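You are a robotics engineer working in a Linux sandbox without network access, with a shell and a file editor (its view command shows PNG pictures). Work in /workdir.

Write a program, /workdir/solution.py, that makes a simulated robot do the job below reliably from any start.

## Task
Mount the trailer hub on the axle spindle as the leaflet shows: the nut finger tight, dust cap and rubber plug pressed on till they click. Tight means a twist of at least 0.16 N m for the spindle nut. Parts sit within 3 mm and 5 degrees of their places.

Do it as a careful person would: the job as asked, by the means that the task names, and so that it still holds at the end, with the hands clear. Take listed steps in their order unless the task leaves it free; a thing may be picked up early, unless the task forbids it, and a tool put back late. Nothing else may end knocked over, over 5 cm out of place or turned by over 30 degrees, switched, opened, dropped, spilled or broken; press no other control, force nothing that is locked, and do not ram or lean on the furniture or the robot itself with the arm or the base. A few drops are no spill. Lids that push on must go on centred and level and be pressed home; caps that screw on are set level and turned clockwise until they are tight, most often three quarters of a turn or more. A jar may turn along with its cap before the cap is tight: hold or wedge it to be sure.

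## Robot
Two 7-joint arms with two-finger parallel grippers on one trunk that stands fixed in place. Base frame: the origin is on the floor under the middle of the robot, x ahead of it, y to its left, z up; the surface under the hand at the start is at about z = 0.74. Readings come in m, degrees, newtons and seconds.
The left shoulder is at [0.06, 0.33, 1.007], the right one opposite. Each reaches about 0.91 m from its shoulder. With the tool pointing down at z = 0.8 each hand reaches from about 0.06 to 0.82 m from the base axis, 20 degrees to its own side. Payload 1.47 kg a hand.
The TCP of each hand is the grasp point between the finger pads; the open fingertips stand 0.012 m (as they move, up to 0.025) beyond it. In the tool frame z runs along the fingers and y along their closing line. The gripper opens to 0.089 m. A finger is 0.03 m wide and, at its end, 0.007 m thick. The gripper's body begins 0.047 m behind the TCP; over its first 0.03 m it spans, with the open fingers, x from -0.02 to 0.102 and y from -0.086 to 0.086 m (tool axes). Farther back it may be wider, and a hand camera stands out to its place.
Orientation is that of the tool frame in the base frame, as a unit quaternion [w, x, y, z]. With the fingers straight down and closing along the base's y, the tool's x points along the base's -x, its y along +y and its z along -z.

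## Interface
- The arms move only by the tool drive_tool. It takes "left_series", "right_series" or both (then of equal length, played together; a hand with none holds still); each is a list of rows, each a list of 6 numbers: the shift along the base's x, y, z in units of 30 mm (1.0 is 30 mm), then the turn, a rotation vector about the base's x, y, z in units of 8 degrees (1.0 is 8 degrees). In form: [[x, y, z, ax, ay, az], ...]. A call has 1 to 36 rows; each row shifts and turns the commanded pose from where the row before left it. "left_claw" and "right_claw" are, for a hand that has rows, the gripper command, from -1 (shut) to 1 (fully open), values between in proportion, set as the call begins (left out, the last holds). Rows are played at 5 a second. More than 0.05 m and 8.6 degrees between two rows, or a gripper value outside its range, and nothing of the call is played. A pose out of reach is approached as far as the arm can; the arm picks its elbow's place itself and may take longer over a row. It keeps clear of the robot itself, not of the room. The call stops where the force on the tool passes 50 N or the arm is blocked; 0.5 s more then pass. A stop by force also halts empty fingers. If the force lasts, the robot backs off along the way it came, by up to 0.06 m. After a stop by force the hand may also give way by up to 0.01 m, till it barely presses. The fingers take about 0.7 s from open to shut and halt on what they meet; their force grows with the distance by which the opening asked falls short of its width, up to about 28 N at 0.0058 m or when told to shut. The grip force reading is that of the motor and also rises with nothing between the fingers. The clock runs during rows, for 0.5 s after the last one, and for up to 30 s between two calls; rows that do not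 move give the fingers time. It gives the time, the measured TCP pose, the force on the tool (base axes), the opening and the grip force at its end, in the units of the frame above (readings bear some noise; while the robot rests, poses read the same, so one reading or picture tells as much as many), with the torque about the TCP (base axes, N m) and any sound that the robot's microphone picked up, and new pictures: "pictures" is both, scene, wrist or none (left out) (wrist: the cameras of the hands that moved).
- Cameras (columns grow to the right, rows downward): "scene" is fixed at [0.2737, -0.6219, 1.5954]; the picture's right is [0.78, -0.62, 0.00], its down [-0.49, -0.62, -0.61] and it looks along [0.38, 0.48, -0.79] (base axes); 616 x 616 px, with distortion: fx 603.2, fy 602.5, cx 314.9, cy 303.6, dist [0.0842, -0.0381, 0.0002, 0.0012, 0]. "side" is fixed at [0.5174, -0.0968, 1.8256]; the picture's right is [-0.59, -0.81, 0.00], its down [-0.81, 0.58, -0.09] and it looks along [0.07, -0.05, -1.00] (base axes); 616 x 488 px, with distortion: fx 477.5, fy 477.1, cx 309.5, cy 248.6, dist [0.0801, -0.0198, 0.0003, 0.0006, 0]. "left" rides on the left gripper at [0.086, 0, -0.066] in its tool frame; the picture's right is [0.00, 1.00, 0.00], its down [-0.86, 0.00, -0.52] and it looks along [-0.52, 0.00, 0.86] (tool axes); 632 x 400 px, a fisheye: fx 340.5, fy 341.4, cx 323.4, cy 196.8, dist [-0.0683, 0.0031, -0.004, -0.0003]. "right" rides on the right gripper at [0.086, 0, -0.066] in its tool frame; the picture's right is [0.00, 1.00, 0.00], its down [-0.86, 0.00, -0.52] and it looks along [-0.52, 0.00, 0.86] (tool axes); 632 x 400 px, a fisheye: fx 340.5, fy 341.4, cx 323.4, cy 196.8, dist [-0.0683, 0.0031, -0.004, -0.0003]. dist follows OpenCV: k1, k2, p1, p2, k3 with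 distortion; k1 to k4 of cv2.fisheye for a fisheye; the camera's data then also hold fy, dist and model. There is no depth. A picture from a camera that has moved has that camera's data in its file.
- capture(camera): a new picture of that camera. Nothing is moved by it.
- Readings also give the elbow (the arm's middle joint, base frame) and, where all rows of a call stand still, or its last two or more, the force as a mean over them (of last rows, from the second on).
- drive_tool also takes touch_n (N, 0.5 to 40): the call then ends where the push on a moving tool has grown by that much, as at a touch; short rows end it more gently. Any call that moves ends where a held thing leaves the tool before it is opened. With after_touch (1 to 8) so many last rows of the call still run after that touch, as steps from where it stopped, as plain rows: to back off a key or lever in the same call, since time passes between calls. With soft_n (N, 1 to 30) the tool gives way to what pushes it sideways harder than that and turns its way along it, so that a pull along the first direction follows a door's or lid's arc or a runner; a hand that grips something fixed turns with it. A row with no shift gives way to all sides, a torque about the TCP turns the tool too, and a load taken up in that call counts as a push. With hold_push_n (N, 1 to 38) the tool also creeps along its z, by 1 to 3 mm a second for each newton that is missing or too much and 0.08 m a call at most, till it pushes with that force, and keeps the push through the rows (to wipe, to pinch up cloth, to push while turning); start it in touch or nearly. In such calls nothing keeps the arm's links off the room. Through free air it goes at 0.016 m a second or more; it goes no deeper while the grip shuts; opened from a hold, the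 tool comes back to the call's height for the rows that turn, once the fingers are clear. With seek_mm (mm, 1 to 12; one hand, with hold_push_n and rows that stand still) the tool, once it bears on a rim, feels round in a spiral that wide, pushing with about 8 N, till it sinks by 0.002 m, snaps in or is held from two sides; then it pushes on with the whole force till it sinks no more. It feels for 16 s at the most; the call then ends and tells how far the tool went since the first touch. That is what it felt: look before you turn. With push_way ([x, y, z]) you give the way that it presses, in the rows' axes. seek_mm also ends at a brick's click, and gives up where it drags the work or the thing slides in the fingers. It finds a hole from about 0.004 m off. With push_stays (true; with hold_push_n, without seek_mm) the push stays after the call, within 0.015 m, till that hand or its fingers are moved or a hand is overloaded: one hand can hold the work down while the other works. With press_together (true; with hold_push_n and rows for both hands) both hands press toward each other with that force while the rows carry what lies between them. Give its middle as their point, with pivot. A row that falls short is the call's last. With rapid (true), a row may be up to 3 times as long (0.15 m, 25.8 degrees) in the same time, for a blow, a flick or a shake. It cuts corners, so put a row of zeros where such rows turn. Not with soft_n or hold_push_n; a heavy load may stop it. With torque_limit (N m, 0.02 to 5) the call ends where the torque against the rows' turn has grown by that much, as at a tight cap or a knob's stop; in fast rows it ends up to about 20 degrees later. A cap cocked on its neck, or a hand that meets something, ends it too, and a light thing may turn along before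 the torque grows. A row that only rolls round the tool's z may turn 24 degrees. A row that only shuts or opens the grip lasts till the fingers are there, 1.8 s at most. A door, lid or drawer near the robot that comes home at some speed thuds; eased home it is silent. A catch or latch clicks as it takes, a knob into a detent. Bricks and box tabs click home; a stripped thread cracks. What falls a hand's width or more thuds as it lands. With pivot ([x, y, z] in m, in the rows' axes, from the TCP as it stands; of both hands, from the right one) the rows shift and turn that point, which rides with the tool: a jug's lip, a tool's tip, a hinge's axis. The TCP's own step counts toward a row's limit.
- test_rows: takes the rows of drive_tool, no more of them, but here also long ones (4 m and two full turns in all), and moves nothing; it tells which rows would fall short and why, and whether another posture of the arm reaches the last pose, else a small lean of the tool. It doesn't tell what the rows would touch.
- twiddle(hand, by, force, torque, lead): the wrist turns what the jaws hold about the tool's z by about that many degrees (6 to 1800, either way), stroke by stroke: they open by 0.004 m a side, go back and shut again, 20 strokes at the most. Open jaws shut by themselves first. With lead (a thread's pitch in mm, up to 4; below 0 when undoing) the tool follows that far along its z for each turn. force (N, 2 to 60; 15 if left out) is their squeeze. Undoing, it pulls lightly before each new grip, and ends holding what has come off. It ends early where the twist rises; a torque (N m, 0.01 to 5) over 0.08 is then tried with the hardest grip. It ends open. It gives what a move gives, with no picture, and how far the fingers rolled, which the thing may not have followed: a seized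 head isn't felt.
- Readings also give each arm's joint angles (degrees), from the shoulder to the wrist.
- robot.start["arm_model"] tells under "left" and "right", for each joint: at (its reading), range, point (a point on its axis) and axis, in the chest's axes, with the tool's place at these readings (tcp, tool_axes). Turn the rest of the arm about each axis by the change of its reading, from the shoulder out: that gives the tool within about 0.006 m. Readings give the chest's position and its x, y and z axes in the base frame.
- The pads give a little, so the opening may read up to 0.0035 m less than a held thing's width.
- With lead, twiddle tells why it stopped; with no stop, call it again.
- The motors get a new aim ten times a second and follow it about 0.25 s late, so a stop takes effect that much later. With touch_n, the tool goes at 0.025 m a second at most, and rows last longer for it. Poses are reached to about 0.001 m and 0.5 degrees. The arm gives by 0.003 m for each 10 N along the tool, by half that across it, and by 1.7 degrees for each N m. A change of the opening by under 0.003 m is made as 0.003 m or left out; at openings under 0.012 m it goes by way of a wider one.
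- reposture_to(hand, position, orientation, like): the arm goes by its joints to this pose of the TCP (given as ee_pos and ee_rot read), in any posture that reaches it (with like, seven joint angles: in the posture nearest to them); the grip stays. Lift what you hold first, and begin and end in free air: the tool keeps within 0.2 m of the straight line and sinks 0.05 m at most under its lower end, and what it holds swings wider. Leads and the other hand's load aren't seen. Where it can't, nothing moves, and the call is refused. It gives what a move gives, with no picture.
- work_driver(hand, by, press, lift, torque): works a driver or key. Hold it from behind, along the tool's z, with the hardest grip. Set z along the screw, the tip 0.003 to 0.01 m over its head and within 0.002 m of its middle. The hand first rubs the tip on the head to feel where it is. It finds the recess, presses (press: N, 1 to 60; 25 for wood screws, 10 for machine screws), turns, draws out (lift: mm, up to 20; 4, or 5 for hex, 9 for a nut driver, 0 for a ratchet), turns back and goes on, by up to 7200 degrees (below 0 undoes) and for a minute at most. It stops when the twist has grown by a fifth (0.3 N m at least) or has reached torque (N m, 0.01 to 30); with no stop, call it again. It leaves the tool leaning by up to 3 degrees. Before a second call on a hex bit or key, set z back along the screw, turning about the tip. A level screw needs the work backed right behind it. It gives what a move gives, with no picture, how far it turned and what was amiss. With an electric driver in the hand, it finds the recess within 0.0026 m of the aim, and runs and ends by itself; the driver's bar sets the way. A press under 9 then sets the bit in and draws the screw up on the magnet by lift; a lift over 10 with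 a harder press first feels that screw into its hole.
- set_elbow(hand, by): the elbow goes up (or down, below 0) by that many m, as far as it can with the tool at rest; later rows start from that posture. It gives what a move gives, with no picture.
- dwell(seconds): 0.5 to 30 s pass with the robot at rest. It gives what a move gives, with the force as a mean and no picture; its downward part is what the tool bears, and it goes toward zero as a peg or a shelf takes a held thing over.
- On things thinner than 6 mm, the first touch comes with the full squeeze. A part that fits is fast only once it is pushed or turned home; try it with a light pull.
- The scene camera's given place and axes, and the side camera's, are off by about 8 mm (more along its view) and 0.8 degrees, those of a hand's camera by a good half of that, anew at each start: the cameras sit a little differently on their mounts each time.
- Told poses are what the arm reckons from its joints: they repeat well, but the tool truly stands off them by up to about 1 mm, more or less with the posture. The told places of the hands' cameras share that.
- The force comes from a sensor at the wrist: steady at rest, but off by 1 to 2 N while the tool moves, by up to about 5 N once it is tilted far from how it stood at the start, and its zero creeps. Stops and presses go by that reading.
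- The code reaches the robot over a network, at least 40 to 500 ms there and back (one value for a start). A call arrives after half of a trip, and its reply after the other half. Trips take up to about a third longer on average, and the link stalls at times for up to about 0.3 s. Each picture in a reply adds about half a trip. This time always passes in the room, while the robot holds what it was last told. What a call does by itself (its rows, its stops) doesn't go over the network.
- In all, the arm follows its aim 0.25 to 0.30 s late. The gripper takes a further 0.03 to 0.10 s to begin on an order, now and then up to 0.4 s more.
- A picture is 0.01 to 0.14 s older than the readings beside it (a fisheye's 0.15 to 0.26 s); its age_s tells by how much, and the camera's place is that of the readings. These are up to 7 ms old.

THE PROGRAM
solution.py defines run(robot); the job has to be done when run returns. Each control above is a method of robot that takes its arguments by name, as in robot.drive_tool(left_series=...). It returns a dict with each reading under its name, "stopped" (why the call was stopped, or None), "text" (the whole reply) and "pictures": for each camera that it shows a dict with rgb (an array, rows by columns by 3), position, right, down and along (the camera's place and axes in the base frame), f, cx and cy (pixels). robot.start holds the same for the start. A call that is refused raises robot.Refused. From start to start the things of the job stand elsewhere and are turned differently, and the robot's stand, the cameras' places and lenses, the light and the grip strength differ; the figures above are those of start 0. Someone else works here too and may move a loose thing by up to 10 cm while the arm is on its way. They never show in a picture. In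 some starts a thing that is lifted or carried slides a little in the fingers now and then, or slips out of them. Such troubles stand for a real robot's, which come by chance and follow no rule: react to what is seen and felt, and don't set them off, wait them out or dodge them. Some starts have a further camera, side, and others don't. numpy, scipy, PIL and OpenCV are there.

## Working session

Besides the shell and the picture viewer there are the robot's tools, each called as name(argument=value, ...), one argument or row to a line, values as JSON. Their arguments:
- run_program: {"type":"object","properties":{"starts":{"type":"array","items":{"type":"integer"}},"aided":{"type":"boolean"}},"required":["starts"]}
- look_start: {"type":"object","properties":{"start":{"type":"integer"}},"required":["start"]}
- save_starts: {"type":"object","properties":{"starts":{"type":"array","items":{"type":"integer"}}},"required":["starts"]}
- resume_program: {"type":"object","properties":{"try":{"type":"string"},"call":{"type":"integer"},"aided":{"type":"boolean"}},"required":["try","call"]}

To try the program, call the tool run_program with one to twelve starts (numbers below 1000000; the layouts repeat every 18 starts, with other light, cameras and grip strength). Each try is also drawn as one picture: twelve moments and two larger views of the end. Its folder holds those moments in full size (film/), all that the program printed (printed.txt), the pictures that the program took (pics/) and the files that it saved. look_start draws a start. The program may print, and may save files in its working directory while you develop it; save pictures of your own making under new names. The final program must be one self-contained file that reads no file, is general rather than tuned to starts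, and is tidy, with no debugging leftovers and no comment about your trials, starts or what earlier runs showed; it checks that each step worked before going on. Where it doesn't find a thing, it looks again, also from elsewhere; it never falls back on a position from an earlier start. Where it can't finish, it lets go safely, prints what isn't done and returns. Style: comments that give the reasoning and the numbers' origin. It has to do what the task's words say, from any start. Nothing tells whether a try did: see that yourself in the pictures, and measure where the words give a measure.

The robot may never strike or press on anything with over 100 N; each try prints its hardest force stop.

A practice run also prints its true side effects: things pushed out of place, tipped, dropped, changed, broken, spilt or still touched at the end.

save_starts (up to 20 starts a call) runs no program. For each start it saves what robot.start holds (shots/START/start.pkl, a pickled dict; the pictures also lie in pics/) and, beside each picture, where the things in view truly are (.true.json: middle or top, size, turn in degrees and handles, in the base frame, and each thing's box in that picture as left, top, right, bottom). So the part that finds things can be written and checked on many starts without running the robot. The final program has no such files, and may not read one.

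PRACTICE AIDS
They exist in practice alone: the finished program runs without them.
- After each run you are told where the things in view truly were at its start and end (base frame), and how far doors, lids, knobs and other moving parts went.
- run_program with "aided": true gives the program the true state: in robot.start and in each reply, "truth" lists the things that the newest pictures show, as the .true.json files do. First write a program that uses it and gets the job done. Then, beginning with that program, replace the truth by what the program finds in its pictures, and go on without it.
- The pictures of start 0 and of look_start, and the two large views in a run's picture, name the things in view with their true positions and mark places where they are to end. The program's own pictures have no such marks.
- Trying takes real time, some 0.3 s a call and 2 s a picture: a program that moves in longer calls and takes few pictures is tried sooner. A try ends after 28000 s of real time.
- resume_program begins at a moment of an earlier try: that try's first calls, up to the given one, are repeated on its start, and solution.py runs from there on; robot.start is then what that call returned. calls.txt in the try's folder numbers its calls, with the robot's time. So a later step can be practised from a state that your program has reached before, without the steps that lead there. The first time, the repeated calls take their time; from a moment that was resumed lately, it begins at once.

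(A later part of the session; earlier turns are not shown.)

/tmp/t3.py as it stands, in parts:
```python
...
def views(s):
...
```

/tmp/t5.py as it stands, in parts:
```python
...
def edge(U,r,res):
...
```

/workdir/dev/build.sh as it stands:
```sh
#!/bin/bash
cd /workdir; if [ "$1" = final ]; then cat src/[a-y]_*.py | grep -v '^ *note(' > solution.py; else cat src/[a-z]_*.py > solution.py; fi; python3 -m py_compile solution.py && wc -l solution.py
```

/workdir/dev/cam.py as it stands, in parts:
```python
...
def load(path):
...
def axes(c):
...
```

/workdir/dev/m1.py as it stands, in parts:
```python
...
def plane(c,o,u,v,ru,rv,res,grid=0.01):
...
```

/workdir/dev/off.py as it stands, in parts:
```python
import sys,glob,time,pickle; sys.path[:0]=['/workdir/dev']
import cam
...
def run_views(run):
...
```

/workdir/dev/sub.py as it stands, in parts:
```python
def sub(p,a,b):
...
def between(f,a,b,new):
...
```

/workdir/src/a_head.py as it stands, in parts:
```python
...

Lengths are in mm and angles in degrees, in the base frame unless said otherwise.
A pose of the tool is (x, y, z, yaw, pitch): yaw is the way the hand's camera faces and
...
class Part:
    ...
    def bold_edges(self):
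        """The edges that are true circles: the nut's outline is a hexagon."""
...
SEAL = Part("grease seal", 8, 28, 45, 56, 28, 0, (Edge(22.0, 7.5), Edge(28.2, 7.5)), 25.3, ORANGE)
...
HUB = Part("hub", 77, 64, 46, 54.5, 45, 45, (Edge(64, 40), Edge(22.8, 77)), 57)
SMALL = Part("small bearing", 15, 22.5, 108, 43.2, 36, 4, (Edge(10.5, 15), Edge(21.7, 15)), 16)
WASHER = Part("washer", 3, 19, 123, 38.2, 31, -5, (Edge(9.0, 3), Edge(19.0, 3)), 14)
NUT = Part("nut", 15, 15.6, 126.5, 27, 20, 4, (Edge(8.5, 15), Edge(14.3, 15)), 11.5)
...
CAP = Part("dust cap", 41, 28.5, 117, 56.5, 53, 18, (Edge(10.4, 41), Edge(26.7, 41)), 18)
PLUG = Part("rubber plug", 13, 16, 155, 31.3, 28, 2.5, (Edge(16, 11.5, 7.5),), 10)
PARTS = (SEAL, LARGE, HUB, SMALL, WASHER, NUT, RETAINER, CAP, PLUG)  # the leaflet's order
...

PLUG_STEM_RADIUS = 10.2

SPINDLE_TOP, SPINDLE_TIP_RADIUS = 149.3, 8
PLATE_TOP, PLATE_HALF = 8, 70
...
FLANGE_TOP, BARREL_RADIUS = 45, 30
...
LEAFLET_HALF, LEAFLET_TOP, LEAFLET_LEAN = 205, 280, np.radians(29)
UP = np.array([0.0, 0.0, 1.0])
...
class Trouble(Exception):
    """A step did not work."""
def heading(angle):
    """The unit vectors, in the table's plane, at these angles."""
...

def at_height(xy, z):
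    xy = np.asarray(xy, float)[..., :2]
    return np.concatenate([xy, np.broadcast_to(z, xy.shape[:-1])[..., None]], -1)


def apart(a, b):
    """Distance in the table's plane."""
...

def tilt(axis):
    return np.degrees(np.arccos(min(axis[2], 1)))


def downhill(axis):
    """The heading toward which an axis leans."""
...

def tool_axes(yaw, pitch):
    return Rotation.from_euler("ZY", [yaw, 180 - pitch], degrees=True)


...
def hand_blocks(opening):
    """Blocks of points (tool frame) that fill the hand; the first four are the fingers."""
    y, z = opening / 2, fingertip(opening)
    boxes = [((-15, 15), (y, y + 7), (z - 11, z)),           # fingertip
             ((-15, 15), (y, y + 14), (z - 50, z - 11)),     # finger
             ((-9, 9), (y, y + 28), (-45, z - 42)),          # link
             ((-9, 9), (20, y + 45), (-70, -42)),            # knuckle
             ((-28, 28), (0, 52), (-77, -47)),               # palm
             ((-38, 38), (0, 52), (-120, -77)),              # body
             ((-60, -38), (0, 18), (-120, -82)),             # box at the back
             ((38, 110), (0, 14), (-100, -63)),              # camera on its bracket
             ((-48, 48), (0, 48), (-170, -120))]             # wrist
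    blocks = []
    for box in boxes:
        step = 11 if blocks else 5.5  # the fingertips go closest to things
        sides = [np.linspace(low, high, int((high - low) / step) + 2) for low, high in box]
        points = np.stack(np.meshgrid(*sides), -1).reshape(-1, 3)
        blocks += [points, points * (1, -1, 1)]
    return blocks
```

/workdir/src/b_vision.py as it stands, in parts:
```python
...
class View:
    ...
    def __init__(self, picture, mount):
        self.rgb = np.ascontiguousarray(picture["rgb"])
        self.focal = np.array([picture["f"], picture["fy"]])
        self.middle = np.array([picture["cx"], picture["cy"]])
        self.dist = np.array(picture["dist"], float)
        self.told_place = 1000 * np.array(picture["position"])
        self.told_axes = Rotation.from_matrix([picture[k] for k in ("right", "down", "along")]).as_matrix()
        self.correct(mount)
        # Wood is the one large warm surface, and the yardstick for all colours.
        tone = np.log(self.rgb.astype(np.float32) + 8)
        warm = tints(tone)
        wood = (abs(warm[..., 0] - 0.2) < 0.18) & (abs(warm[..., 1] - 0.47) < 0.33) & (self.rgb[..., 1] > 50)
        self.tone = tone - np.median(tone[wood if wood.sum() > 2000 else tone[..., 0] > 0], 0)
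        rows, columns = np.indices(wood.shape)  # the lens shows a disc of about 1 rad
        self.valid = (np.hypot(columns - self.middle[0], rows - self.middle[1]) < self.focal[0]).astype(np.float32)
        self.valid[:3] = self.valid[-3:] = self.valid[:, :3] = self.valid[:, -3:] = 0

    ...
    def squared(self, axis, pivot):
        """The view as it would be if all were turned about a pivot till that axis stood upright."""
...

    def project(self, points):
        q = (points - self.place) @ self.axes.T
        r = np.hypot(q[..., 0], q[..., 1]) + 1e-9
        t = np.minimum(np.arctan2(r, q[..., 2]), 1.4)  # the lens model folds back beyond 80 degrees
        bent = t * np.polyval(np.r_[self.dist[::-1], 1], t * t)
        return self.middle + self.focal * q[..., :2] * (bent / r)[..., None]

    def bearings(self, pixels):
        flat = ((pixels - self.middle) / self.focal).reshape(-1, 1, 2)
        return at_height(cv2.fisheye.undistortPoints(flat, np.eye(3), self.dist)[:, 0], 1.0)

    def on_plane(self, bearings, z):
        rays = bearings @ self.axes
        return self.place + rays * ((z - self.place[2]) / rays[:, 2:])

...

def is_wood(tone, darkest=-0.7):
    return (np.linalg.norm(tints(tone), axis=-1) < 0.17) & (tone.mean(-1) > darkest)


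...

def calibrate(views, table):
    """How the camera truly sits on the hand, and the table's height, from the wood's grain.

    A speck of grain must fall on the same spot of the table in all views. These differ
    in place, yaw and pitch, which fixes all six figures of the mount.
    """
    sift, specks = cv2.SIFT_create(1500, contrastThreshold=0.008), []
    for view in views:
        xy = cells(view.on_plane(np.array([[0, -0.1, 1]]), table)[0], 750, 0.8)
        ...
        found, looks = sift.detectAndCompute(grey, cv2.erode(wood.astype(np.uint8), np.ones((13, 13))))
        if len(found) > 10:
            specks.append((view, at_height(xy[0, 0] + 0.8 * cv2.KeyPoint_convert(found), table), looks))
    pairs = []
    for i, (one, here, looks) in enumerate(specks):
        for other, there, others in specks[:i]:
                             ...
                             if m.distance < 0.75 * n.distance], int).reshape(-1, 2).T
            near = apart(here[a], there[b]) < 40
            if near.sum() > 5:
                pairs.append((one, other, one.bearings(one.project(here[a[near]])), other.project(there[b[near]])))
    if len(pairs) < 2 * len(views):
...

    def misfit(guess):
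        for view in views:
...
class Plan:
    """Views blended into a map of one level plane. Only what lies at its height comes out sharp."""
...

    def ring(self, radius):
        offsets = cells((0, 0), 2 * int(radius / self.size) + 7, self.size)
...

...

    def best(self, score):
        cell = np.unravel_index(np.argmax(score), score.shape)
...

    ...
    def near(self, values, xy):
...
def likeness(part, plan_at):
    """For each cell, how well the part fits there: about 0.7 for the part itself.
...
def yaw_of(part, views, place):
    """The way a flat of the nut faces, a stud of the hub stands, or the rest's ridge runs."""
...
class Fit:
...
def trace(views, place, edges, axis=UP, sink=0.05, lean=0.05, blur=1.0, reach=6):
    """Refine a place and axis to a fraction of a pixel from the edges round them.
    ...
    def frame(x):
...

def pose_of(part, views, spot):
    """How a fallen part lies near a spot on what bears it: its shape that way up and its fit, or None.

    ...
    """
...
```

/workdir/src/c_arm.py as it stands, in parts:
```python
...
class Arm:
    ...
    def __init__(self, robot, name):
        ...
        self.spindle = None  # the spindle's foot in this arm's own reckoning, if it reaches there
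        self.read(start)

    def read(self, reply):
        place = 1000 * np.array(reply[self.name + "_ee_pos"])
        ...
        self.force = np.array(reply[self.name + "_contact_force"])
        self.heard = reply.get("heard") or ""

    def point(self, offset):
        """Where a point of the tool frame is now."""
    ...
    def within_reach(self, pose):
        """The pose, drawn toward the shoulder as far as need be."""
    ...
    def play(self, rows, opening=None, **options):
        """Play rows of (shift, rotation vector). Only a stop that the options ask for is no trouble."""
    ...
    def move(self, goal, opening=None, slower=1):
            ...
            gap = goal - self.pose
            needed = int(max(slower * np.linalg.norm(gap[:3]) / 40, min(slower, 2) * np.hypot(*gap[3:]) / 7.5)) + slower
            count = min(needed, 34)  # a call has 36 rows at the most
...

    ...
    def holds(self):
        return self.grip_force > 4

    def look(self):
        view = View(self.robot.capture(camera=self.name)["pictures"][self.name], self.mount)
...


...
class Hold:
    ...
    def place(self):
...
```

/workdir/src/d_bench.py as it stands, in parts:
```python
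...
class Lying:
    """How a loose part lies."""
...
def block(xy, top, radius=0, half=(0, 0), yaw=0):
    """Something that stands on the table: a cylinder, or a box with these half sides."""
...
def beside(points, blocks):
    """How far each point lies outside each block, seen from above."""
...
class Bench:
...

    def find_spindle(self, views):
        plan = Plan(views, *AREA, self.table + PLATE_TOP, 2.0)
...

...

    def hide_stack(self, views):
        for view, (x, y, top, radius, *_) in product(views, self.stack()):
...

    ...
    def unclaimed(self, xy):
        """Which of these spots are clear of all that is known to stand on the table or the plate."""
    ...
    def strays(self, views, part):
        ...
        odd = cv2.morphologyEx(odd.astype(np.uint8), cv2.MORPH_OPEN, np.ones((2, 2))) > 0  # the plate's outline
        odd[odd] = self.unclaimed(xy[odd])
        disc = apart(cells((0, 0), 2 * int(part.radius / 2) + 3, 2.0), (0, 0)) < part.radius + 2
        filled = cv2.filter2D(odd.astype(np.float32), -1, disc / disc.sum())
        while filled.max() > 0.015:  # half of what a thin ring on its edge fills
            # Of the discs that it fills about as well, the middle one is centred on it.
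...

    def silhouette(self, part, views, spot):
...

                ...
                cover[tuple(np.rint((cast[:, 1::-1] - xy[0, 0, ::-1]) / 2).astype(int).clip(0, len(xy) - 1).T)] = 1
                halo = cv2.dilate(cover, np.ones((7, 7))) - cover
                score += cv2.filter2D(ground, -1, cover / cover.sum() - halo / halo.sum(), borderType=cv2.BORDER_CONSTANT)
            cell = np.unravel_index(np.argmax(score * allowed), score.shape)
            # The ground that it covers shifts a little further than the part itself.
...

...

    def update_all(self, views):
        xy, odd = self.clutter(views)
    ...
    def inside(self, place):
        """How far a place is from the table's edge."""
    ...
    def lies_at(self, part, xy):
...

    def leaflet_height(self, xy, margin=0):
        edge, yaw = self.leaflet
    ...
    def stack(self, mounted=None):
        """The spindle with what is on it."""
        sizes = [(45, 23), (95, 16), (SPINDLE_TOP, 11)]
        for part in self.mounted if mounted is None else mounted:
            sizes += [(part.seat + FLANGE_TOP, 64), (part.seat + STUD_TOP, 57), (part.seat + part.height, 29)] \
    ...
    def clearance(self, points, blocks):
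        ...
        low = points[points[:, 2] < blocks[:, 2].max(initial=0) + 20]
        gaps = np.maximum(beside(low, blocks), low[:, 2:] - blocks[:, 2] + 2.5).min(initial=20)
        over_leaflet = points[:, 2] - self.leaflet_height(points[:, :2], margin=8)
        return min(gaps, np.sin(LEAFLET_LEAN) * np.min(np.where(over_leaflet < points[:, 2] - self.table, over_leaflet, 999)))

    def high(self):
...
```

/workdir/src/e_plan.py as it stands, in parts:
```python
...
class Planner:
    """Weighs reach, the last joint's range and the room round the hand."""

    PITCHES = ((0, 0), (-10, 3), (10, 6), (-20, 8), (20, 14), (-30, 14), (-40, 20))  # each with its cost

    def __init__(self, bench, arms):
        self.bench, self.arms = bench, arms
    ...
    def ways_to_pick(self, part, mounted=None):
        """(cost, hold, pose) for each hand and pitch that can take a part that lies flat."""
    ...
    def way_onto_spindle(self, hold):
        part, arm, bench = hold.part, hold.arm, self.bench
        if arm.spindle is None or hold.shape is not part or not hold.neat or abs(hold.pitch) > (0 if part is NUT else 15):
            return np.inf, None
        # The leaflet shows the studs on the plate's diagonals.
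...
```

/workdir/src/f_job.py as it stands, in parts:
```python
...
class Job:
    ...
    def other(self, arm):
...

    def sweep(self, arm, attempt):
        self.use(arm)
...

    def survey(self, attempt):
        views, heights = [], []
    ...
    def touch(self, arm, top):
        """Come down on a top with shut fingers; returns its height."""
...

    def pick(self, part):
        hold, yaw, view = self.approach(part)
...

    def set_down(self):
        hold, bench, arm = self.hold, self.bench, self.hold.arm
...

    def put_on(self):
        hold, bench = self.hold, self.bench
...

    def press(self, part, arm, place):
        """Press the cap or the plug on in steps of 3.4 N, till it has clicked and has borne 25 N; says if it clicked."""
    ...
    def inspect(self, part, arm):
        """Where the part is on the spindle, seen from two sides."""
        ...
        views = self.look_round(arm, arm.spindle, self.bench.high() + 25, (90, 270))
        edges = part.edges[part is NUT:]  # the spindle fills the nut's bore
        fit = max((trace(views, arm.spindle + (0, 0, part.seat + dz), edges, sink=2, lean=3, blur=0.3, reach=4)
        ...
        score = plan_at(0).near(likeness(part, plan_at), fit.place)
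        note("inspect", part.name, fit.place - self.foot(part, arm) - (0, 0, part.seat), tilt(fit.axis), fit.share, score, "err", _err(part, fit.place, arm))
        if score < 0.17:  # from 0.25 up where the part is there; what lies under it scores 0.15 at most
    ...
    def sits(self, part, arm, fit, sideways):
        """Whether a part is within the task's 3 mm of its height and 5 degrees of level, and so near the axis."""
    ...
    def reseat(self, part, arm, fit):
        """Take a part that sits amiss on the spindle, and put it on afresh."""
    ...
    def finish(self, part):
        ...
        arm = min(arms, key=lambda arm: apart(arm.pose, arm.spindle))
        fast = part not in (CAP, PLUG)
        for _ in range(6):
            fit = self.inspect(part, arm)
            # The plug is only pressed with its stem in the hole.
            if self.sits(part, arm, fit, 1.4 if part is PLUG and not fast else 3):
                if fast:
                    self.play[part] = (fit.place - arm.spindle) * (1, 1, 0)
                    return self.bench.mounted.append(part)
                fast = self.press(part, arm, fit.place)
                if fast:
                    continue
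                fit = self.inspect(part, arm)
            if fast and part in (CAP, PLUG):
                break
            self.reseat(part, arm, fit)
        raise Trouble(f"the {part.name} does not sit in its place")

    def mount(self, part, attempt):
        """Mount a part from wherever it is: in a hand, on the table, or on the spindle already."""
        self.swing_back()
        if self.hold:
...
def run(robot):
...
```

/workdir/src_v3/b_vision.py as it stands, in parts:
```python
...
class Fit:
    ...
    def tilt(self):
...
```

```bash
cd /workdir && cat > /tmp/e.py <<'E'
import sys; sys.path.insert(0,'/workdir/dev')
from sub import *
J,V,B='f_job.py','b_vision.py','d_bench.py'
between(J,"        edges = part.edges[part is NUT:]","        note(\"inspect\"","        score, fit = pose_on_spindle(part, views, arm.spindle)\n")
sub(V,'''def pose_of(part, views, spot):''','''def pose_on_spindle(part, views, foot):
    """How like the part is what sits in its place on the spindle, or up to 12 mm higher, and its fit."""
    found = []
    for z in part.seat + np.arange(0, 13, 4):
        edges = part.edges[part is NUT:]  # the spindle fills the nut's bore
        fit = trace(views, foot + z * UP, edges, sink=2, lean=3, blur=0.3, reach=4)
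        plan_at = cache(lambda height: Plan(views, fit.place, part.radius + 8, fit.place[2] + height))
        found.append((plan_at(0).near(likeness(part, plan_at), fit.place), fit))
    return max(found, key=lambda entry: entry[0] + entry[1].share)


def pose_of(part, views, spot):''')
sub(B,'''        odd[odd] = self.unclaimed(xy[odd])
''','''        odd[odd] = self.unclaimed(xy[odd])
        if HUB in self.mounted:  # under its flange the plate is too dark to tell
            odd &= apart(xy, self.spindle) > HUB.radius + 2
''')
E
cat dev/sub.py; python3 /tmp/e.py; sed -n '/def inspect/,/return fit/p' src/f_job.py; cat > /tmp/t.py <<'E'
def note(*a): pass
exec(open('/workdir/dev/off.py').read())
from multiprocessing import Pool
def one(run):
    calls,W,get=run_views(run); log=open(f'runs/{run}/log.txt').read(); out=[]
    S={h:np.array([float(x) for x in a.split()]) for h,a in re.findall(r'spindle (\w+) \[.*?\] \[(.*?)\]',log)}
    for n,name,old in re.findall(r'(\d+) inspect ([a-z ]+) \[(.*?)\]',log):
        n=int(n); part=[p for p in PARTS if p.name==name][0]
        ks=[k for k in W if k<=n][-2:]
        sc,fit=pose_on_spindle(part,[get(k) for k in ks],S[W[n][0]])
        out.append((name,run[-3:],n,float(old.split()[2]),fit.place[2]-S[W[n][0]][2]-part.seat,tilt(fit.axis),fit.share,sc))
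    return out
runs=[r.split('/')[-1] for r in sorted(glob.glob('runs/04[56]_*'))]
R=sum(Pool(4).map(one,runs),[])
for p in PARTS:
    a=np.array([r[3:] for r in R if r[0]==p.name]); print(p.name,len(a),'dz',a[:,1].min().round(1),a[:,1].max().round(1),'tilt',a[:,2].max().round(1),'share',a[:,3].min().round(2),'score',a[:,4].min().round(2))
print([np.round(r[3:],2).tolist()+list(r[:3]) for r in R if abs(r[3]-r[4])>0.8])
E
python3 /tmp/t.py
```

```text
def sub(p,a,b):
    p='/workdir/src/'+p; s=open(p).read(); assert s.count(a)==1,(p,a,s.count(a)); open(p,'w').write(s.replace(a,b))
def between(f,a,b,new):
    f='/workdir/src/'+f; s=open(f).read(); i=s.index(a); j=s.index(b,i); open(f,'w').write(s[:i]+new+s[j:])
    def inspect(self, part, arm):
        """Where the part is on the spindle, seen from two sides."""
        self.use(arm)
        views = self.look_round(arm, arm.spindle, self.bench.high() + 25, (90, 270))
        score, fit = pose_on_spindle(part, views, arm.spindle)
        note("inspect", part.name, fit.place - self.foot(part, arm) - (0, 0, part.seat), tilt(fit.axis), fit.share, score, "err", _err(part, fit.place, arm))
        if score < 0.17:  # from 0.25 up where the part is there; what lies under it scores 0.15 at most
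            raise Trouble(f"the {part.name} is not seen on the spindle")
        return fit
right [ 1.3   1.19  1.43 -0.34 -0.33  0.14] 740.2749532702278
left [-3.77  0.05 -1.49 -0.46 -0.12  0.23] 739.4997850603627
right [ 2.25 -0.24 -9.79 -0.32  0.12 -0.13] 739.1933310708775
left [-0.81  1.23 -4.91  0.08 -0.13  0.46] 740.135053962216
right [ 3.52  3.11 -7.76  0.19  0.23  0.09] 739.692569182918
left [-0.78  2.33 -1.78 -0.16 -0.01  0.28] 740.0610636310815
right [ 0.48 -1.96 -7.34 -0.13 -0.03  0.03] 739.0575170088916
left [ 0.05  1.76 -5.71  0.19  0.09 -0.04] 740.3139746009468
right [-3.46  1.13 -5.92  0.27 -0.02  0.44] 739.4041611957791
left [-3.1  -0.52 -1.9  -0.48  0.46 -0.42] 740.063014376218
grease seal 16 dz -0.4 2.3 tilt 3.3 share 0.59 score 0.44
large bearing 16 dz -0.9 1.1 tilt 1.6 share 0.5 score 0.3
hub 16 dz 0.4 1.3 tilt 0.2 share 0.75 score 0.56
small bearing 16 dz -0.1 1.7 tilt 0.8 share 0.62 score 0.35
washer 16 dz -0.4 1.7 tilt 4.1 share 0.49 score 0.23
nut 17 dz 0.3 1.3 tilt 3.1 share 0.41 score 0.25
nut retainer 16 dz -0.9 0.5 tilt 1.1 share 0.6 score 0.31
dust cap 32 dz -1.3 0.8 tilt 1.6 share 0.7 score 0.53
rubber plug 32 dz -1.4 0.2 tilt 0.9 share 0.98 score 0.73
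[[-0.05, -0.86, 1.61, 0.5, 0.31, 'large bearing', '206', 117], [6.99, 0.5, 1.28, 0.54, 0.31, 'nut', '228', 278]]
```

```bash
cd /workdir && cat > /tmp/t.py <<'E'
import re,glob,numpy as np
D={}
for f in sorted(glob.glob('runs/0[2-4]*/log.txt')):
    for m in re.finditer(r'inspect ([a-z ]+) \[(.*?)\] ([\d.]+) ([\d.]+) (-?[\d.]+) err (.*)',open(f).read()):
        o=[float(x) for x in m[2].split()]
        if float(m[5])>0.17: D.setdefault(m[1],[]).append((np.hypot(*o[:2]),o[2],float(m[3]),float(m[5]),f[5:17],m[6]))
for k,v in D.items():
    print(k,len(v))
    for r in v:
        if r[0]>(1.3 if 'plug' in k else 2.3) or abs(r[1])>2.2 or r[2]>(5 if 'washer' in k else 3) or r[3]<0.21: print('   ',np.round(r[:4],2),*r[4:])
E
python3 /tmp/t.py | cut -c1-110 | head -70
```

```text
grease seal 62
    [0.14 2.43 0.5  0.5 ] 046_start217 [-0.3  0.6 -2.9] t0
    [1.36 0.36 3.4  0.49] 046_start218 [2.4 2.  0.3] t0
large bearing 60
hub 53
small bearing 53
washer 54
    [5.26 6.69 2.98 0.22] 034_start145 -
    [5.43 6.72 4.31 0.22] 034_start145 -
    [5.27 6.3  3.21 0.2 ] 034_start145 -
    [5.56 6.65 3.82 0.2 ] 034_start145 -
    [5.49 6.83 4.35 0.23] 034_start145 -
    [4.53 5.19 3.06 0.19] 034_start146 [-33.4 -17.6 -27.7] t132
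    [4.59 5.65 3.8  0.17] 035_start137 [  34.2  -62.5 -101.8] t90
    [5.98 7.26 2.41 0.21] 044_start137 [  40.3   -3.1 -121.5] t180
    [6.06 7.75 0.67 0.18] 044_start137 [ -40.4    3.7 -121.9] t180
    [5.66 7.37 2.57 0.21] 044_start137 [  40.8   -4.1 -121.5] t180
nut 43
    [2.69 3.79 1.27 0.32] 025_start148 [-2.5 -0.6 -2.8] t0
nut retainer 43
    [2.7  2.36 0.64 0.25] 025_start145 [ 2.2 -1.  -2.3] t0
    [ 0.63  5.52 15.76  0.25] 025_start148 [-2.2  0.9 -0.4] t17
dust cap 76
rubber plug 80
    [2.69 1.44 4.35 0.67] 020_start141 [1.5 0.2 0. ] t6
    [1.   0.9  5.4  0.75] 021_start135 [-0.5  1.5  2.1] t6
    [ 1.3  -1.01  0.5   0.78] 021_start135 [-0.8  0.   2. ] t0
    [ 1.45 -0.97  0.36  0.76] 025_start148 [ 0.5 -0.1  1.4] t0
    [ 1.35 -1.03  0.26  0.8 ] 025_start148 [-1.2 -0.4  0.7] t0
    [ 1.31 -1.12  0.11  0.8 ] 025_start148 [1.3 0.5 0.8] t0
    [ 1.59 -1.23  0.43  0.78] 032_start131 [-0.9 -1.   1.3] t0
    [ 1.51 -1.25  0.29  0.76] 037_start203 [ 0.1 -0.7  0.7] t0
    [ 1.32 -0.86  0.04  0.8 ] 037_start204 [2.2 0.  0.5] t0
```

```bash
cd /workdir && cat > /tmp/e.py <<'E'
import sys; sys.path.insert(0,'/workdir/dev')
from sub import *
J='f_job.py'
between(J,"        level = tilt(fit.axis) < (7","    def reseat",'''        # The thin rings' tilt and the seal's height are seen poorly, and the next parts press these home.
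        level = tilt(fit.axis) < (7 if part in (SEAL, WASHER) else 4)
        return level and abs(off[2]) < (5 if part is SEAL else 3) and np.hypot(*off[:2]) < sideways

''')
E
python3 /tmp/e.py; cat > /tmp/t.py <<'E'
def note(*a): pass
exec(open('/workdir/dev/off.py').read())
from multiprocessing import Pool
import io,contextlib
def one(run):
    with contextlib.redirect_stdout(io.StringIO()): calls,W,get=run_views(run)
    log=open(f'runs/{run}/log.txt').read(); out=[]
    S={h:np.array([float(x) for x in a.split()]) for h,a in re.findall(r'spindle (\w+) \[.*?\] \[(.*?)\]',log)}
    for n,name,old in re.findall(r'(\d+) inspect ([a-z ]+) \[(.*?)\]',log):
        n=int(n); k=[p.name for p in PARTS].index(name)
        ks=[j for j in W if j<=n][-2:]
        if k==8: continue
        part=PARTS[k+1]
        sc,fit=pose_on_spindle(part,[get(j) for j in ks],S[W[n][0]])
        out.append((part.name,run[-3:],n,apart(fit.place,S[W[n][0]]),fit.place[2]-S[W[n][0]][2]-part.seat,tilt(fit.axis),fit.share,sc))
    return out
runs=[r.split('/')[-1] for r in sorted(glob.glob('runs/04[56]_*'))]
R=sum(Pool(4).map(one,runs),[])
for p in PARTS[1:]:
    a=np.array([r[3:] for r in R if r[0]==p.name]); print(p.name,len(a),'max score',a[:,4].max().round(2),a[a[:,4]>0.13].round(2).tolist())
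E
python3 /tmp/t.py
```

```text
large bearing 16 max score -0.13 []
hub 16 max score -0.76 []
small bearing 16 max score 0.19 [[1.65, -0.06, 1.88, 0.4, 0.19]]
washer 16 max score 0.25 [[4.87, 5.6, 5.08, 0.38, 0.16], [4.85, 4.8, 0.83, 0.42, 0.14], [4.95, 7.87, 4.37, 0.47, 0.15], [4.51, 6.67, 1.44, 0.36, 0.19], [5.6, 6.84, 5.89, 0.46, 0.16], [5.52, 6.84, 3.41, 0.48, 0.25], [5.38, 7.23, 4.57, 0.48, 0.18], [5.06, 7.0, 2.34, 0.42, 0.17], [5.11, 6.84, 3.01, 0.57, 0.2]]
nut 16 max score 0.12 []
nut retainer 17 max score -1.14 []
dust cap 16 max score -0.41 []
rubber plug 32 max score 0.08 []
```

```bash
cd /workdir && grep -l Traceback runs/0[2-4]*/log.txt | tr '\n' ' '; grep -h "inspect small" runs/0[2-4]*/log.txt | sed -E 's/.*\] ([0-9.]+) ([0-9.]+) (-?[0-9.]{4})[0-9]* err.*/\3/' | sort -n | tr '\n' ' ' | cut -c1-200; echo; grep -h -A12 Traceback runs/03*/log.txt runs/04*/log.txt | grep -E "Error" | sort | uniq -c; cp -r src src_v7; dev/build.sh final; awk 'length>120 {print FILENAME":"NR": "length}' src/[a-y]*.py | wc -l; for f in src/[a-y]*.py; do grep -v '^ *note(' $f | awk -v f=$f 'length>120 {print f": "$0}'; done
```

```text
-0.10 -0.05 0.35 0.38 0.39 0.39 0.41 0.41 0.41 0.41 0.42 0.42 0.42 0.42 0.42 0.42 0.42 0.43 0.44 0.44 0.44 0.44 0.44 0.45 0.45 0.45 0.45 0.45 0.45 0.45 0.45 0.45 0.45 0.45 0.45 0.46 0.46 0.47 0.47 0.4

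1647 solution.py
25
src/b_vision.py:                 points = guess[:3] + at_height((guess[5 + k] + offsets)[:, None, None] * spokes, heights) @ frame(guess).T
src/b_vision.py:             base = at_height(spot - part.height / 2 * axis, spot[2] + min(part.radius, BARREL_RADIUS) * np.hypot(*axis[:2]))
src/c_arm.py:             path[1:-1] = np.reshape([self.within_reach(pose) for pose in path[1:-1]], (-1, 5))  # a turn swings the wrist out
src/d_bench.py:             score = cv2.filter2D(paper, -1, inside / inside.sum() - around / around.sum(), borderType=cv2.BORDER_CONSTANT)
src/d_bench.py:                 score += cv2.filter2D(ground, -1, cover / cover.sum() - halo / halo.sum(), borderType=cv2.BORDER_CONSTANT)
src/d_bench.py:         pose = pose_of(part, views, at_height(rough.place + part.height / 2 * rough.axis, self.table) if there else spot)
src/d_bench.py:         spots = list(at_height(self.spindle[:2] + 52 * heading(np.arange(0, 360, 45)), self.table + HUB.seat + FLANGE_TOP))
src/d_bench.py:                 poses = [(known.shape, known.place[2], self.lies_at(part, plan.xy))] if known and known.axis is UP else []
src/d_bench.py:                 finds.append((part, shape, z, score + (score > self.SURE) * (2 * (part is HUB) + self.lies_at(part, plan.xy))))
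src/d_bench.py:             self.loose[part] = Lying(place, yaw_of(part, [view.squared(axis, place) for view in views], place), shape, axis)
src/d_bench.py:         return [block(self.spindle[:2] + 79 * heading(self.plate_yaw + turn), self.table + 14, 8) for turn in range(45, 360, 90)]
src/d_bench.py:         return min(gaps, np.sin(LEAFLET_LEAN) * np.min(np.where(over_leaflet < points[:, 2] - self.table, over_leaflet, 999)))
src/e_plan.py:                 yield abs(turn) / 4, lying.point(-shape.radius * heading(downhill(axis)), height), downhill(axis) + end + turn
src/e_plan.py:             price += 200 * (bench.inside(path[-1]) < 20 or bench.leaflet_height(path[-1], part.radius + 40) > bench.table)
src/e_plan.py:         if arm.spindle is None or hold.shape is not part or not hold.neat or abs(hold.pitch) > (0 if part is NUT else 15):
src/e_plan.py:         ways = [(cost + min(self.way_onto_spindle(hold)[0], 20), hold, pose) for cost, hold, pose in self.ways_to_pick(part)]
src/f_job.py:         fit, now = (trace(some, lying.place, hold.shape.bold_edges(), lying.axis, sink=1) for some in (views, views[1:]))
src/f_job.py:         """Draw a part into the open, or topple it, with the shut fingertips: their rubber grips better than the table."""
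src/f_job.py:         """Press the cap or the plug on in steps of 3.4 N, till it has clicked and has borne 25 N; says if it clicked."""
```

```bash
cd /workdir && cat > /tmp/t.py <<'E'
import pickle,glob,numpy as np
out={0:[],1:[]}; odd=[]; peak=[]
for f in sorted(glob.glob('runs/0[2-4]*/calls.pkl')):
    C=pickle.load(open(f,'rb')); k=0
    for i,(n,nm,who,kw,x) in enumerate(C):
        if nm=='capture': continue
        h='left' if 'left_series' in kw else 'right'
        if 'press' in who[:3]: peak.append(np.linalg.norm(x[h+'_contact_force']))
        if 'snap' in (x.get('heard') or ''):
            if 'press' in who[:3] and 'touch' not in who: out[int(x[h+'_ee_pos'][2]>0.927)].append(round(C[i-1][4][h+'_contact_force'][2]))
            else: odd.append((f[5:17],n,who[1:4]))
print(sorted(out[0])); print(sorted(out[1])); print(odd[:8], len(odd), max(peak))
E
python3 /tmp/t.py
```

```text
[12, 12, 12, 12, 14, 14, 14, 15, 15, 15, 15, 16, 16, 16, 16, 16, 16, 17, 17, 17, 17, 18, 18, 19, 19, 19, 19, 19, 19, 20, 20, 21, 21, 21, 22, 22, 24, 24]
[12, 12, 12, 14, 14, 14, 15, 15, 15, 15, 15, 16, 17, 17, 17, 18, 18, 18, 18, 18, 22, 22, 23, 23, 23, 23, 24, 24, 25, 26, 26, 28, 28, 30, 30, 31, 31, 31]
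[] 0 42.51176307799995
```

```bash
cd /workdir && cat > /tmp/e.py <<'E'
import sys; sys.path.insert(0,'/workdir/dev')
from sub import *
H,V,A,B,P,J='a_head.py b_vision.py c_arm.py d_bench.py e_plan.py f_job.py'.split()
# ---- a click counts whenever it is heard
sub(A,'''        self.read(start)
''','''        self.clicked = False  # whether a snap has been heard since the last part was finished
        self.read(start)
''')
sub(A,'''        self.heard = reply.get("heard") or ""
''','''        self.clicked |= "snap" in (reply.get("heard") or "")
''')
between(J,"    def press(self","    def inspect",'''    def clicked(self):
        return any(arm.clicked for arm in self.arms)

    def press(self, part, arm, place):
        """Press the cap or the plug on till it has clicked and has borne 25 N; says whether it clicked.

        Each step adds 3.4 N. Twelve of them stay under the 50 N at which the robot stops.
        """
        self.touch(arm, place + (0, 0, part.height))
        before, rows = arm.force.copy(), []
        while len(rows) < 24 and not (self.clicked() and (arm.force - before)[2] > 25):
            # The tool gives sideways by 0.15 mm a newton, which is taken back lest it drag the part.
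            rows += [[*(0.15 * (arm.force - before)[:2]), -1.5, 0, 0, 0]] * 2
            arm.play(rows[-2:])
        arm.play(-np.array(rows[::-1]))  # the arm's aim has gone far below the tool: back the way it came
        return self.clicked()

''')
sub(J,'''        if score < 0.17:  # from 0.25 up where the part is there; what lies under it scores 0.15 at most
''','''        # Against steel a part scores from 0.23 up. The hub's empty bore is a little like the small bearing.
        if score < (0.27 if part is SMALL else 0.17):
''')
between(J,"        fast = part not in (CAP, PLUG)","    def mount",'''        fast = part not in (CAP, PLUG)
        for _ in range(6):
            fit = self.inspect(part, arm)
            # The plug is only pressed with its stem in the hole.
            if self.sits(part, arm, fit, 1.4 if part is PLUG and not self.clicked() else 3):
                if fast:
                    self.play[part] = (fit.place - arm.spindle) * (1, 1, 0)
                    self.bench.mounted.append(part)
                    arm.clicked = self.other(arm).clicked = False
                    return
                fast = self.press(part, arm, fit.place)
                if fast:
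                    continue
                fit = self.inspect(part, arm)
            if self.clicked():  # what has clicked home is not pulled at
                break
            self.reseat(part, arm, fit)
        raise Trouble(f"the {part.name} does not sit in its place")

''')
# ---- long lines
sub(V,'''                points = guess[:3] + at_height((guess[5 + k] + offsets)[:, None, None] * spokes, heights) @ frame(guess).T
''','''                band = at_height((guess[5 + k] + offsets)[:, None, None] * spokes, heights)
                points = guess[:3] + band @ frame(guess).T
''')
sub(V,'''            base = at_height(spot - part.height / 2 * axis, spot[2] + min(part.radius, BARREL_RADIUS) * np.hypot(*axis[:2]))
''','''            raised = min(part.radius, BARREL_RADIUS) * np.hypot(*axis[:2])
            base = at_height(spot - part.height / 2 * axis, spot[2] + raised)
''')
sub(A,'''            path[1:-1] = np.reshape([self.within_reach(pose) for pose in path[1:-1]], (-1, 5))  # a turn swings the wrist out
''','''            for k in range(1, count):  # a turn on the way may swing the wrist out of reach
                path[k] = self.within_reach(path[k])
''')
sub(B,'''            score = cv2.filter2D(paper, -1, inside / inside.sum() - around / around.sum(), borderType=cv2.BORDER_CONSTANT)
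''','''            score = contrast(paper, inside, around)
''')
sub(B,'''                halo = cv2.dilate(cover, np.ones((7, 7))) - cover
                score += cv2.filter2D(ground, -1, cover / cover.sum() - halo / halo.sum(), borderType=cv2.BORDER_CONSTANT)
''','''                score += contrast(ground, cover, cv2.dilate(cover, np.ones((7, 7))) - cover)
''')
sub(V,'''def calibrate(views, table):''','''def contrast(values, inside, around):
    """For each cell of a map, the mean under one mask less that under another."""
    return cv2.filter2D(values, -1, inside / inside.sum() - around / around.sum(), borderType=cv2.BORDER_CONSTANT)


def calibrate(views, table):''')
sub(B,'''        pose = pose_of(part, views, at_height(rough.place + part.height / 2 * rough.axis, self.table) if there else spot)
''','''        if there:
            spot = at_height(rough.place + part.height / 2 * rough.axis, self.table)
        pose = pose_of(part, views, spot)
''')
sub(B,'''        spots = list(at_height(self.spindle[:2] + 52 * heading(np.arange(0, 360, 45)), self.table + HUB.seat + FLANGE_TOP))
''','''        spots = list(self.spindle + at_height(52 * heading(np.arange(0, 360, 45)), HUB.seat + FLANGE_TOP))
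''')
sub(B,'''            else:
                poses = [(known.shape, known.place[2], self.lies_at(part, plan.xy))] if known and known.axis is UP else []
''','''            elif known and known.axis is UP:
                poses = [(known.shape, known.place[2], self.lies_at(part, plan.xy))]
            else:
                continue
''')
sub(B,'''                finds.append((part, shape, z, score + (score > self.SURE) * (2 * (part is HUB) + self.lies_at(part, plan.xy))))
''','''                rank = 2 * (part is HUB) + self.lies_at(part, plan.xy)
                finds.append((part, shape, z, score + rank * (score > self.SURE)))
''')
sub(B,'''            self.loose[part] = Lying(place, yaw_of(part, [view.squared(axis, place) for view in views], place), shape, axis)
''','''            yaw = yaw_of(part, [view.squared(axis, place) for view in views], place)
            self.loose[part] = Lying(place, yaw, shape, axis)
''')
sub(B,'''        return [block(self.spindle[:2] + 79 * heading(self.plate_yaw + turn), self.table + 14, 8) for turn in range(45, 360, 90)]
''','''        """The bolt heads in the plate's corners."""
        corners = self.spindle[:2] + 79 * heading(self.plate_yaw + np.arange(45, 360, 90))
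        return [block(xy, self.table + 14, 8) for xy in corners]
''')
sub(B,'''        over_leaflet = points[:, 2] - self.leaflet_height(points[:, :2], margin=8)
        return min(gaps, np.sin(LEAFLET_LEAN) * np.min(np.where(over_leaflet < points[:, 2] - self.table, over_leaflet, 999)))
''','''        leaflet = self.leaflet_height(points[:, :2], margin=8)
        return np.min(np.sin(LEAFLET_LEAN) * (points[:, 2] - leaflet)[leaflet > self.table], initial=gap)
''')
sub(B,"        gaps = np.maximum(beside(low","        gap = np.maximum(beside(low")
sub(P,'''                yield abs(turn) / 4, lying.point(-shape.radius * heading(downhill(axis)), height), downhill(axis) + end + turn
''','''                spot = lying.point(-shape.radius * heading(downhill(axis)), height)
                yield abs(turn) / 4, spot, downhill(axis) + end + turn
''')
sub(P,'''            price += 200 * (bench.inside(path[-1]) < 20 or bench.leaflet_height(path[-1], part.radius + 40) > bench.table)
''','''            if bench.inside(path[-1]) < 20 or bench.leaflet_height(path[-1], part.radius + 40) > bench.table:
                price += 200  # toward the table's edge or the leaflet only if all else fails
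''')
sub(P,'''        part, arm, bench = hold.part, hold.arm, self.bench
        if arm.spindle is None or hold.shape is not part or not hold.neat or abs(hold.pitch) > (0 if part is NUT else 15):
''','''        """The cost and pose to put a held part on, if it can be from this hold."""
        part, arm, bench = hold.part, hold.arm, self.bench
        upright = abs(hold.pitch) <= (0 if part is NUT else 15)  # the nut is turned about the tool's own axis
        if arm.spindle is None or hold.shape is not part or not hold.neat or not upright:
''')
sub(P,'''        ways = [(cost + min(self.way_onto_spindle(hold)[0], 20), hold, pose) for cost, hold, pose in self.ways_to_pick(part)]
''','''        ways = [(cost + min(self.way_onto_spindle(hold)[0], 20), hold, pose)
                for cost, hold, pose in self.ways_to_pick(part)]
''')
sub(J,'''        fit, now = (trace(some, lying.place, hold.shape.bold_edges(), lying.axis, sink=1) for some in (views, views[1:]))
''','''        edges = hold.shape.bold_edges()
        fit, now = (trace(some, lying.place, edges, lying.axis, sink=1) for some in (views, views[1:]))
''')
sub(J,"with the shut fingertips: their rubber grips better than the table.","with the shut fingertips, which grip better than the table.")
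E
python3 /tmp/e.py; dev/build.sh final; awk 'length>120' solution.py; python3 - <<'E'
import ast,re
src=open('/workdir/solution.py').read(); t=ast.parse(src)
names=[n.name for n in ast.walk(t) if isinstance(n,(ast.FunctionDef,ast.ClassDef))]+[x.id for n in t.body if isinstance(n,ast.Assign) for y in n.targets for x in ast.walk(y) if isinstance(x,ast.Name)]+[a.name for n in t.body if isinstance(n,(ast.Import,ast.ImportFrom)) for a in n.names]
print([n for n in names if len(re.findall(r'\b'+n+r'\b',src))<2])
for f in ast.walk(t):
    if isinstance(f,ast.FunctionDef):
        st={x.id for x in ast.walk(f) if isinstance(x,ast.Name) and isinstance(x.ctx,ast.Store)}|{a.arg for a in f.args.args}; ld={x.id for x in ast.walk(f) if isinstance(x,ast.Name) and isinstance(x.ctx,ast.Load)}
        if st-ld-{'_','self'}: print(f.name,st-ld-{'_','self'})
E
```

```text
1677 solution.py
['numpy']
```

```bash
cd /workdir && cat > /tmp/e.py <<'E'
import sys; sys.path.insert(0,'/workdir/dev')
from sub import *
H,V,A,B,P,J='a_head.py b_vision.py c_arm.py d_bench.py e_plan.py f_job.py'.split()
def doc(f,head,text,ind=4):
    sub(f,head+"\n",head+"\n"+" "*ind+'"""'+text+'"""\n')
sub(H,'''Lengths are in mm''','''Both hands' cameras sweep the table, calibrate themselves on its grain and find the spindle
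and the parts by their round edges. Each part is looked at again just before it is taken, in
the fingers, and on the spindle. A part that was moved or has slipped is sought anew, and
drawn out of a corner or turned over if need be.

Lengths are in mm''')
sub(H,'''PLUG_STEM_RADIUS = 10.2

SPINDLE_TOP''','''# Further sizes, measured on the things likewise; tops are heights above what each stands on.
PLUG_STEM_RADIUS = 10.2
SPINDLE_TOP''')
doc(H,"def at_height(xy, z):","Points with these x and y at a height.")
doc(H,"def tilt(axis):","How far an axis leans from the upright.")
doc(H,"def tool_axes(yaw, pitch):","The tool frame in the base frame.")
sub(H,'"""Blocks of points (tool frame) that fill the hand; the first four are the fingers."""','''"""Blocks of points (tool frame) that fill the hand; the first four are the fingers.

    The sizes are the task's where it gives them, and else as the cameras show the hand.
    """''')
doc(V,"    def project(self, points):","The pixels of points, by OpenCV's fisheye model.",8)
doc(V,"    def bearings(self, pixels):","The rays of pixels, in the camera's axes.",8)
doc(V,"    def on_plane(self, bearings, z):","Where rays meet a level plane.",8)
doc(V,"def is_wood(tone, darkest=-0.7):","The grain and stains stay within 0.17 of the wood's tint, and over half of its brightness.")
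sub(V,"        # Wood is the one large warm surface, and the yardstick for all colours.\n","        # Wood is the one large warm surface, and the yardstick for all colours. The bounds\n        # on its tint are wide enough for any light.\n")
sub(V,"            near = apart(here[a], there[b]) < 40\n","            near = apart(here[a], there[b]) < 40  # further than an ill-seated camera could shift a speck\n")
doc(V,"    def ring(self, radius):","The weights of a ring of cells, and each cell's angle.",8)
doc(V,"    def best(self, score):","The highest score and where it is.",8)
doc(A,"    def read(self, reply):","Take over the readings of a reply.",8)
sub(A,'''            needed = int(max(slower''','''            # Rows of 40 mm and 7.5 degrees keep under the robot's limits of 50 and 8.6.
            needed = int(max(slower''')
sub(A,'''        return self.grip_force > 4
''','''        """Empty fingers read up to 2 N, and the gentlest grip here 10."""
        return self.grip_force > 4
''')
doc(A,"    def look(self):","A view of the hand's camera, less its own fingers.",8)
doc(B,"    def find_spindle(self, views):","By the red plate, then its dark middle, then the tip's round edge.",8)
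doc(B,"    def hide_stack(self, views):","Leave the spindle out of the views: it is tall, and hides other ground in each.",8)
doc(B,"    def update_all(self, views):","The same as update, wherever the views show something lying.",8)
doc(B,"    def leaflet_height(self, xy, margin=0):","The height of the leaflet over a spot; it leans back from its lower edge.",8)
sub(B,'''        sizes = [(45, 23), (95, 16), (SPINDLE_TOP, 11)]
''','''        sizes = [(45, 23), (95, 16), (SPINDLE_TOP, 11)]  # top and radius of each of its steps
''')
sub(P,'''    """Weighs reach, the last joint's range and the room round the hand."""
''','''    """Weighs reach, the last joint's range and the room round the hand.

    Costs only rank the ways: 10 is about what it costs to pass a thing at 6 mm instead of 16.
    """
''')
doc(J,"    def sweep(self, arm, attempt):","Views of an arm's half of the table.",8)
doc(J,"    def survey(self, attempt):","Calibrate both hands' cameras, and find all that is on the table.",8)
doc(J,"    def pick(self, part):","Take a part, by a last close look at it.",8)
doc(J,"    def set_down(self):","Put the held part on a free spot of the table.",8)
doc(J,"    def put_on(self):","Lower the held part over the spindle and let it go; if it is caught up, feel for the way.",8)
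E
python3 /tmp/e.py; dev/build.sh final; awk 'length>120' solution.py; grep -niE "trial|\bstarts?\b|\bruns?\b|earlier|tried|debug|todo" solution.py | grep -E '#|"""' | cut -c1-170; sed -n '/^class Job/,/def sweep/p' solution.py | head -12; sed -n '/def put_on/,/def clicked/p' solution.py; dev/build.sh
```

```text
1711 solution.py
389:    """The way a flat of the nut faces, a stud of the hub stands, or the rest's ridge runs."""
508:    """One arm with its gripper and camera. Every move starts from the measured pose."""
590:        """Go in a straight line through free air. A slower move also starts and stops softly."""
1237:        self.awkward = None  # the part on which an awkward grip was tried last
1264:        if arm.twist() > 50:  # left to drift on, the first joint would run out of range
1524:            # Awkward grips and drags take turns, so that one that fails is not tried over and over.
1578:        """Run the nut down and twist it to 0.25 N m, half as much again as the task's 0.16."""
class Job:
    def __init__(self, robot):
        self.arms = [Arm(robot, "right"), Arm(robot, "left")]
        self.bench = self.planner = self.hold = None
        self.awkward = None  # the part on which an awkward grip was tried last
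        self.swung = {}  # for each hand that points sideways, the upright place and axes it came from
        self.play = {}  # how far each mounted part sits off the spindle's axis

    # ---- keeping the arms out of trouble

    def other(self, arm):
        return self.arms[1 - self.arms.index(arm)]
    def put_on(self):
        """Lower the held part over the spindle and let it go; if it is caught up, feel for the way."""
        hold, bench = self.hold, self.bench
        arm, part, foot = hold.arm, hold.part, self.foot(hold.part, hold.arm)
        hold.measure()
        arm.settle(at_height(foot, bench.high() - 11), hold.offset)
        if part is SEAL:  # squashed flat for the way here, it now has to be round enough for the spindle
            arm.grip(SEAL.width - 11)
        for attempt in range(3):
            if attempt == 2 and part is not PLUG:  # rubber would drag the cap along
                arm.play(np.zeros((10, 6)), hold_push_n=6, seek_mm=4, push_way=[0, 0, -1])
                arm.play([[0, 0, 4, 0, 0, 0]])  # takes the push off: the arm gives 0.7 mm a newton
            # The palm, 47 mm behind the TCP, would meet the spindle's tip before the seal and the large
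            # bearing are home, and the fingertips do meet the hub before the small bearing and the
            # washer are. So these four slide down the rest of the way by themselves.
            depth = min(hold.place()[2] - foot[2] - part.seat + 8, arm.pose[2] + 44 - foot[2] - SPINDLE_TOP)
            arm.lower(depth, slow=24 * (part in (SMALL, WASHER)))
            if hold.place()[2] - foot[2] > CAUGHT[part]:
                hold.measure()  # it may have slid down in the fingers
            if hold.place()[2] - foot[2] < CAUGHT[part]:
                self.let_go()
                return self.tighten(arm) if part is NUT else None
        raise Trouble(f"the {part.name} does not go on")

    def tighten(self, arm):
        """Run the nut down and twist it to 0.25 N m, half as much again as the task's 0.16."""
        tips = (0, 0, fingertip(NUT.width))
        for _ in range(6):
            # Two turns of 1.5 mm a call; the fingertips follow the nut but stay off the washer.
            stop = arm.call("twiddle", hand=arm.name, by=720, force=20, torque=0.25, lead=1.5)
            if "rose to the torque" in (stop or ""):
                return
            arm.play([[0, 0, max(arm.spindle[2] + NUT.seat + 6 - arm.point(tips)[2], -3), 0, 0, 0]])
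        raise Trouble("the nut does not get tight")

    def clicked(self):
1787 solution.py
```

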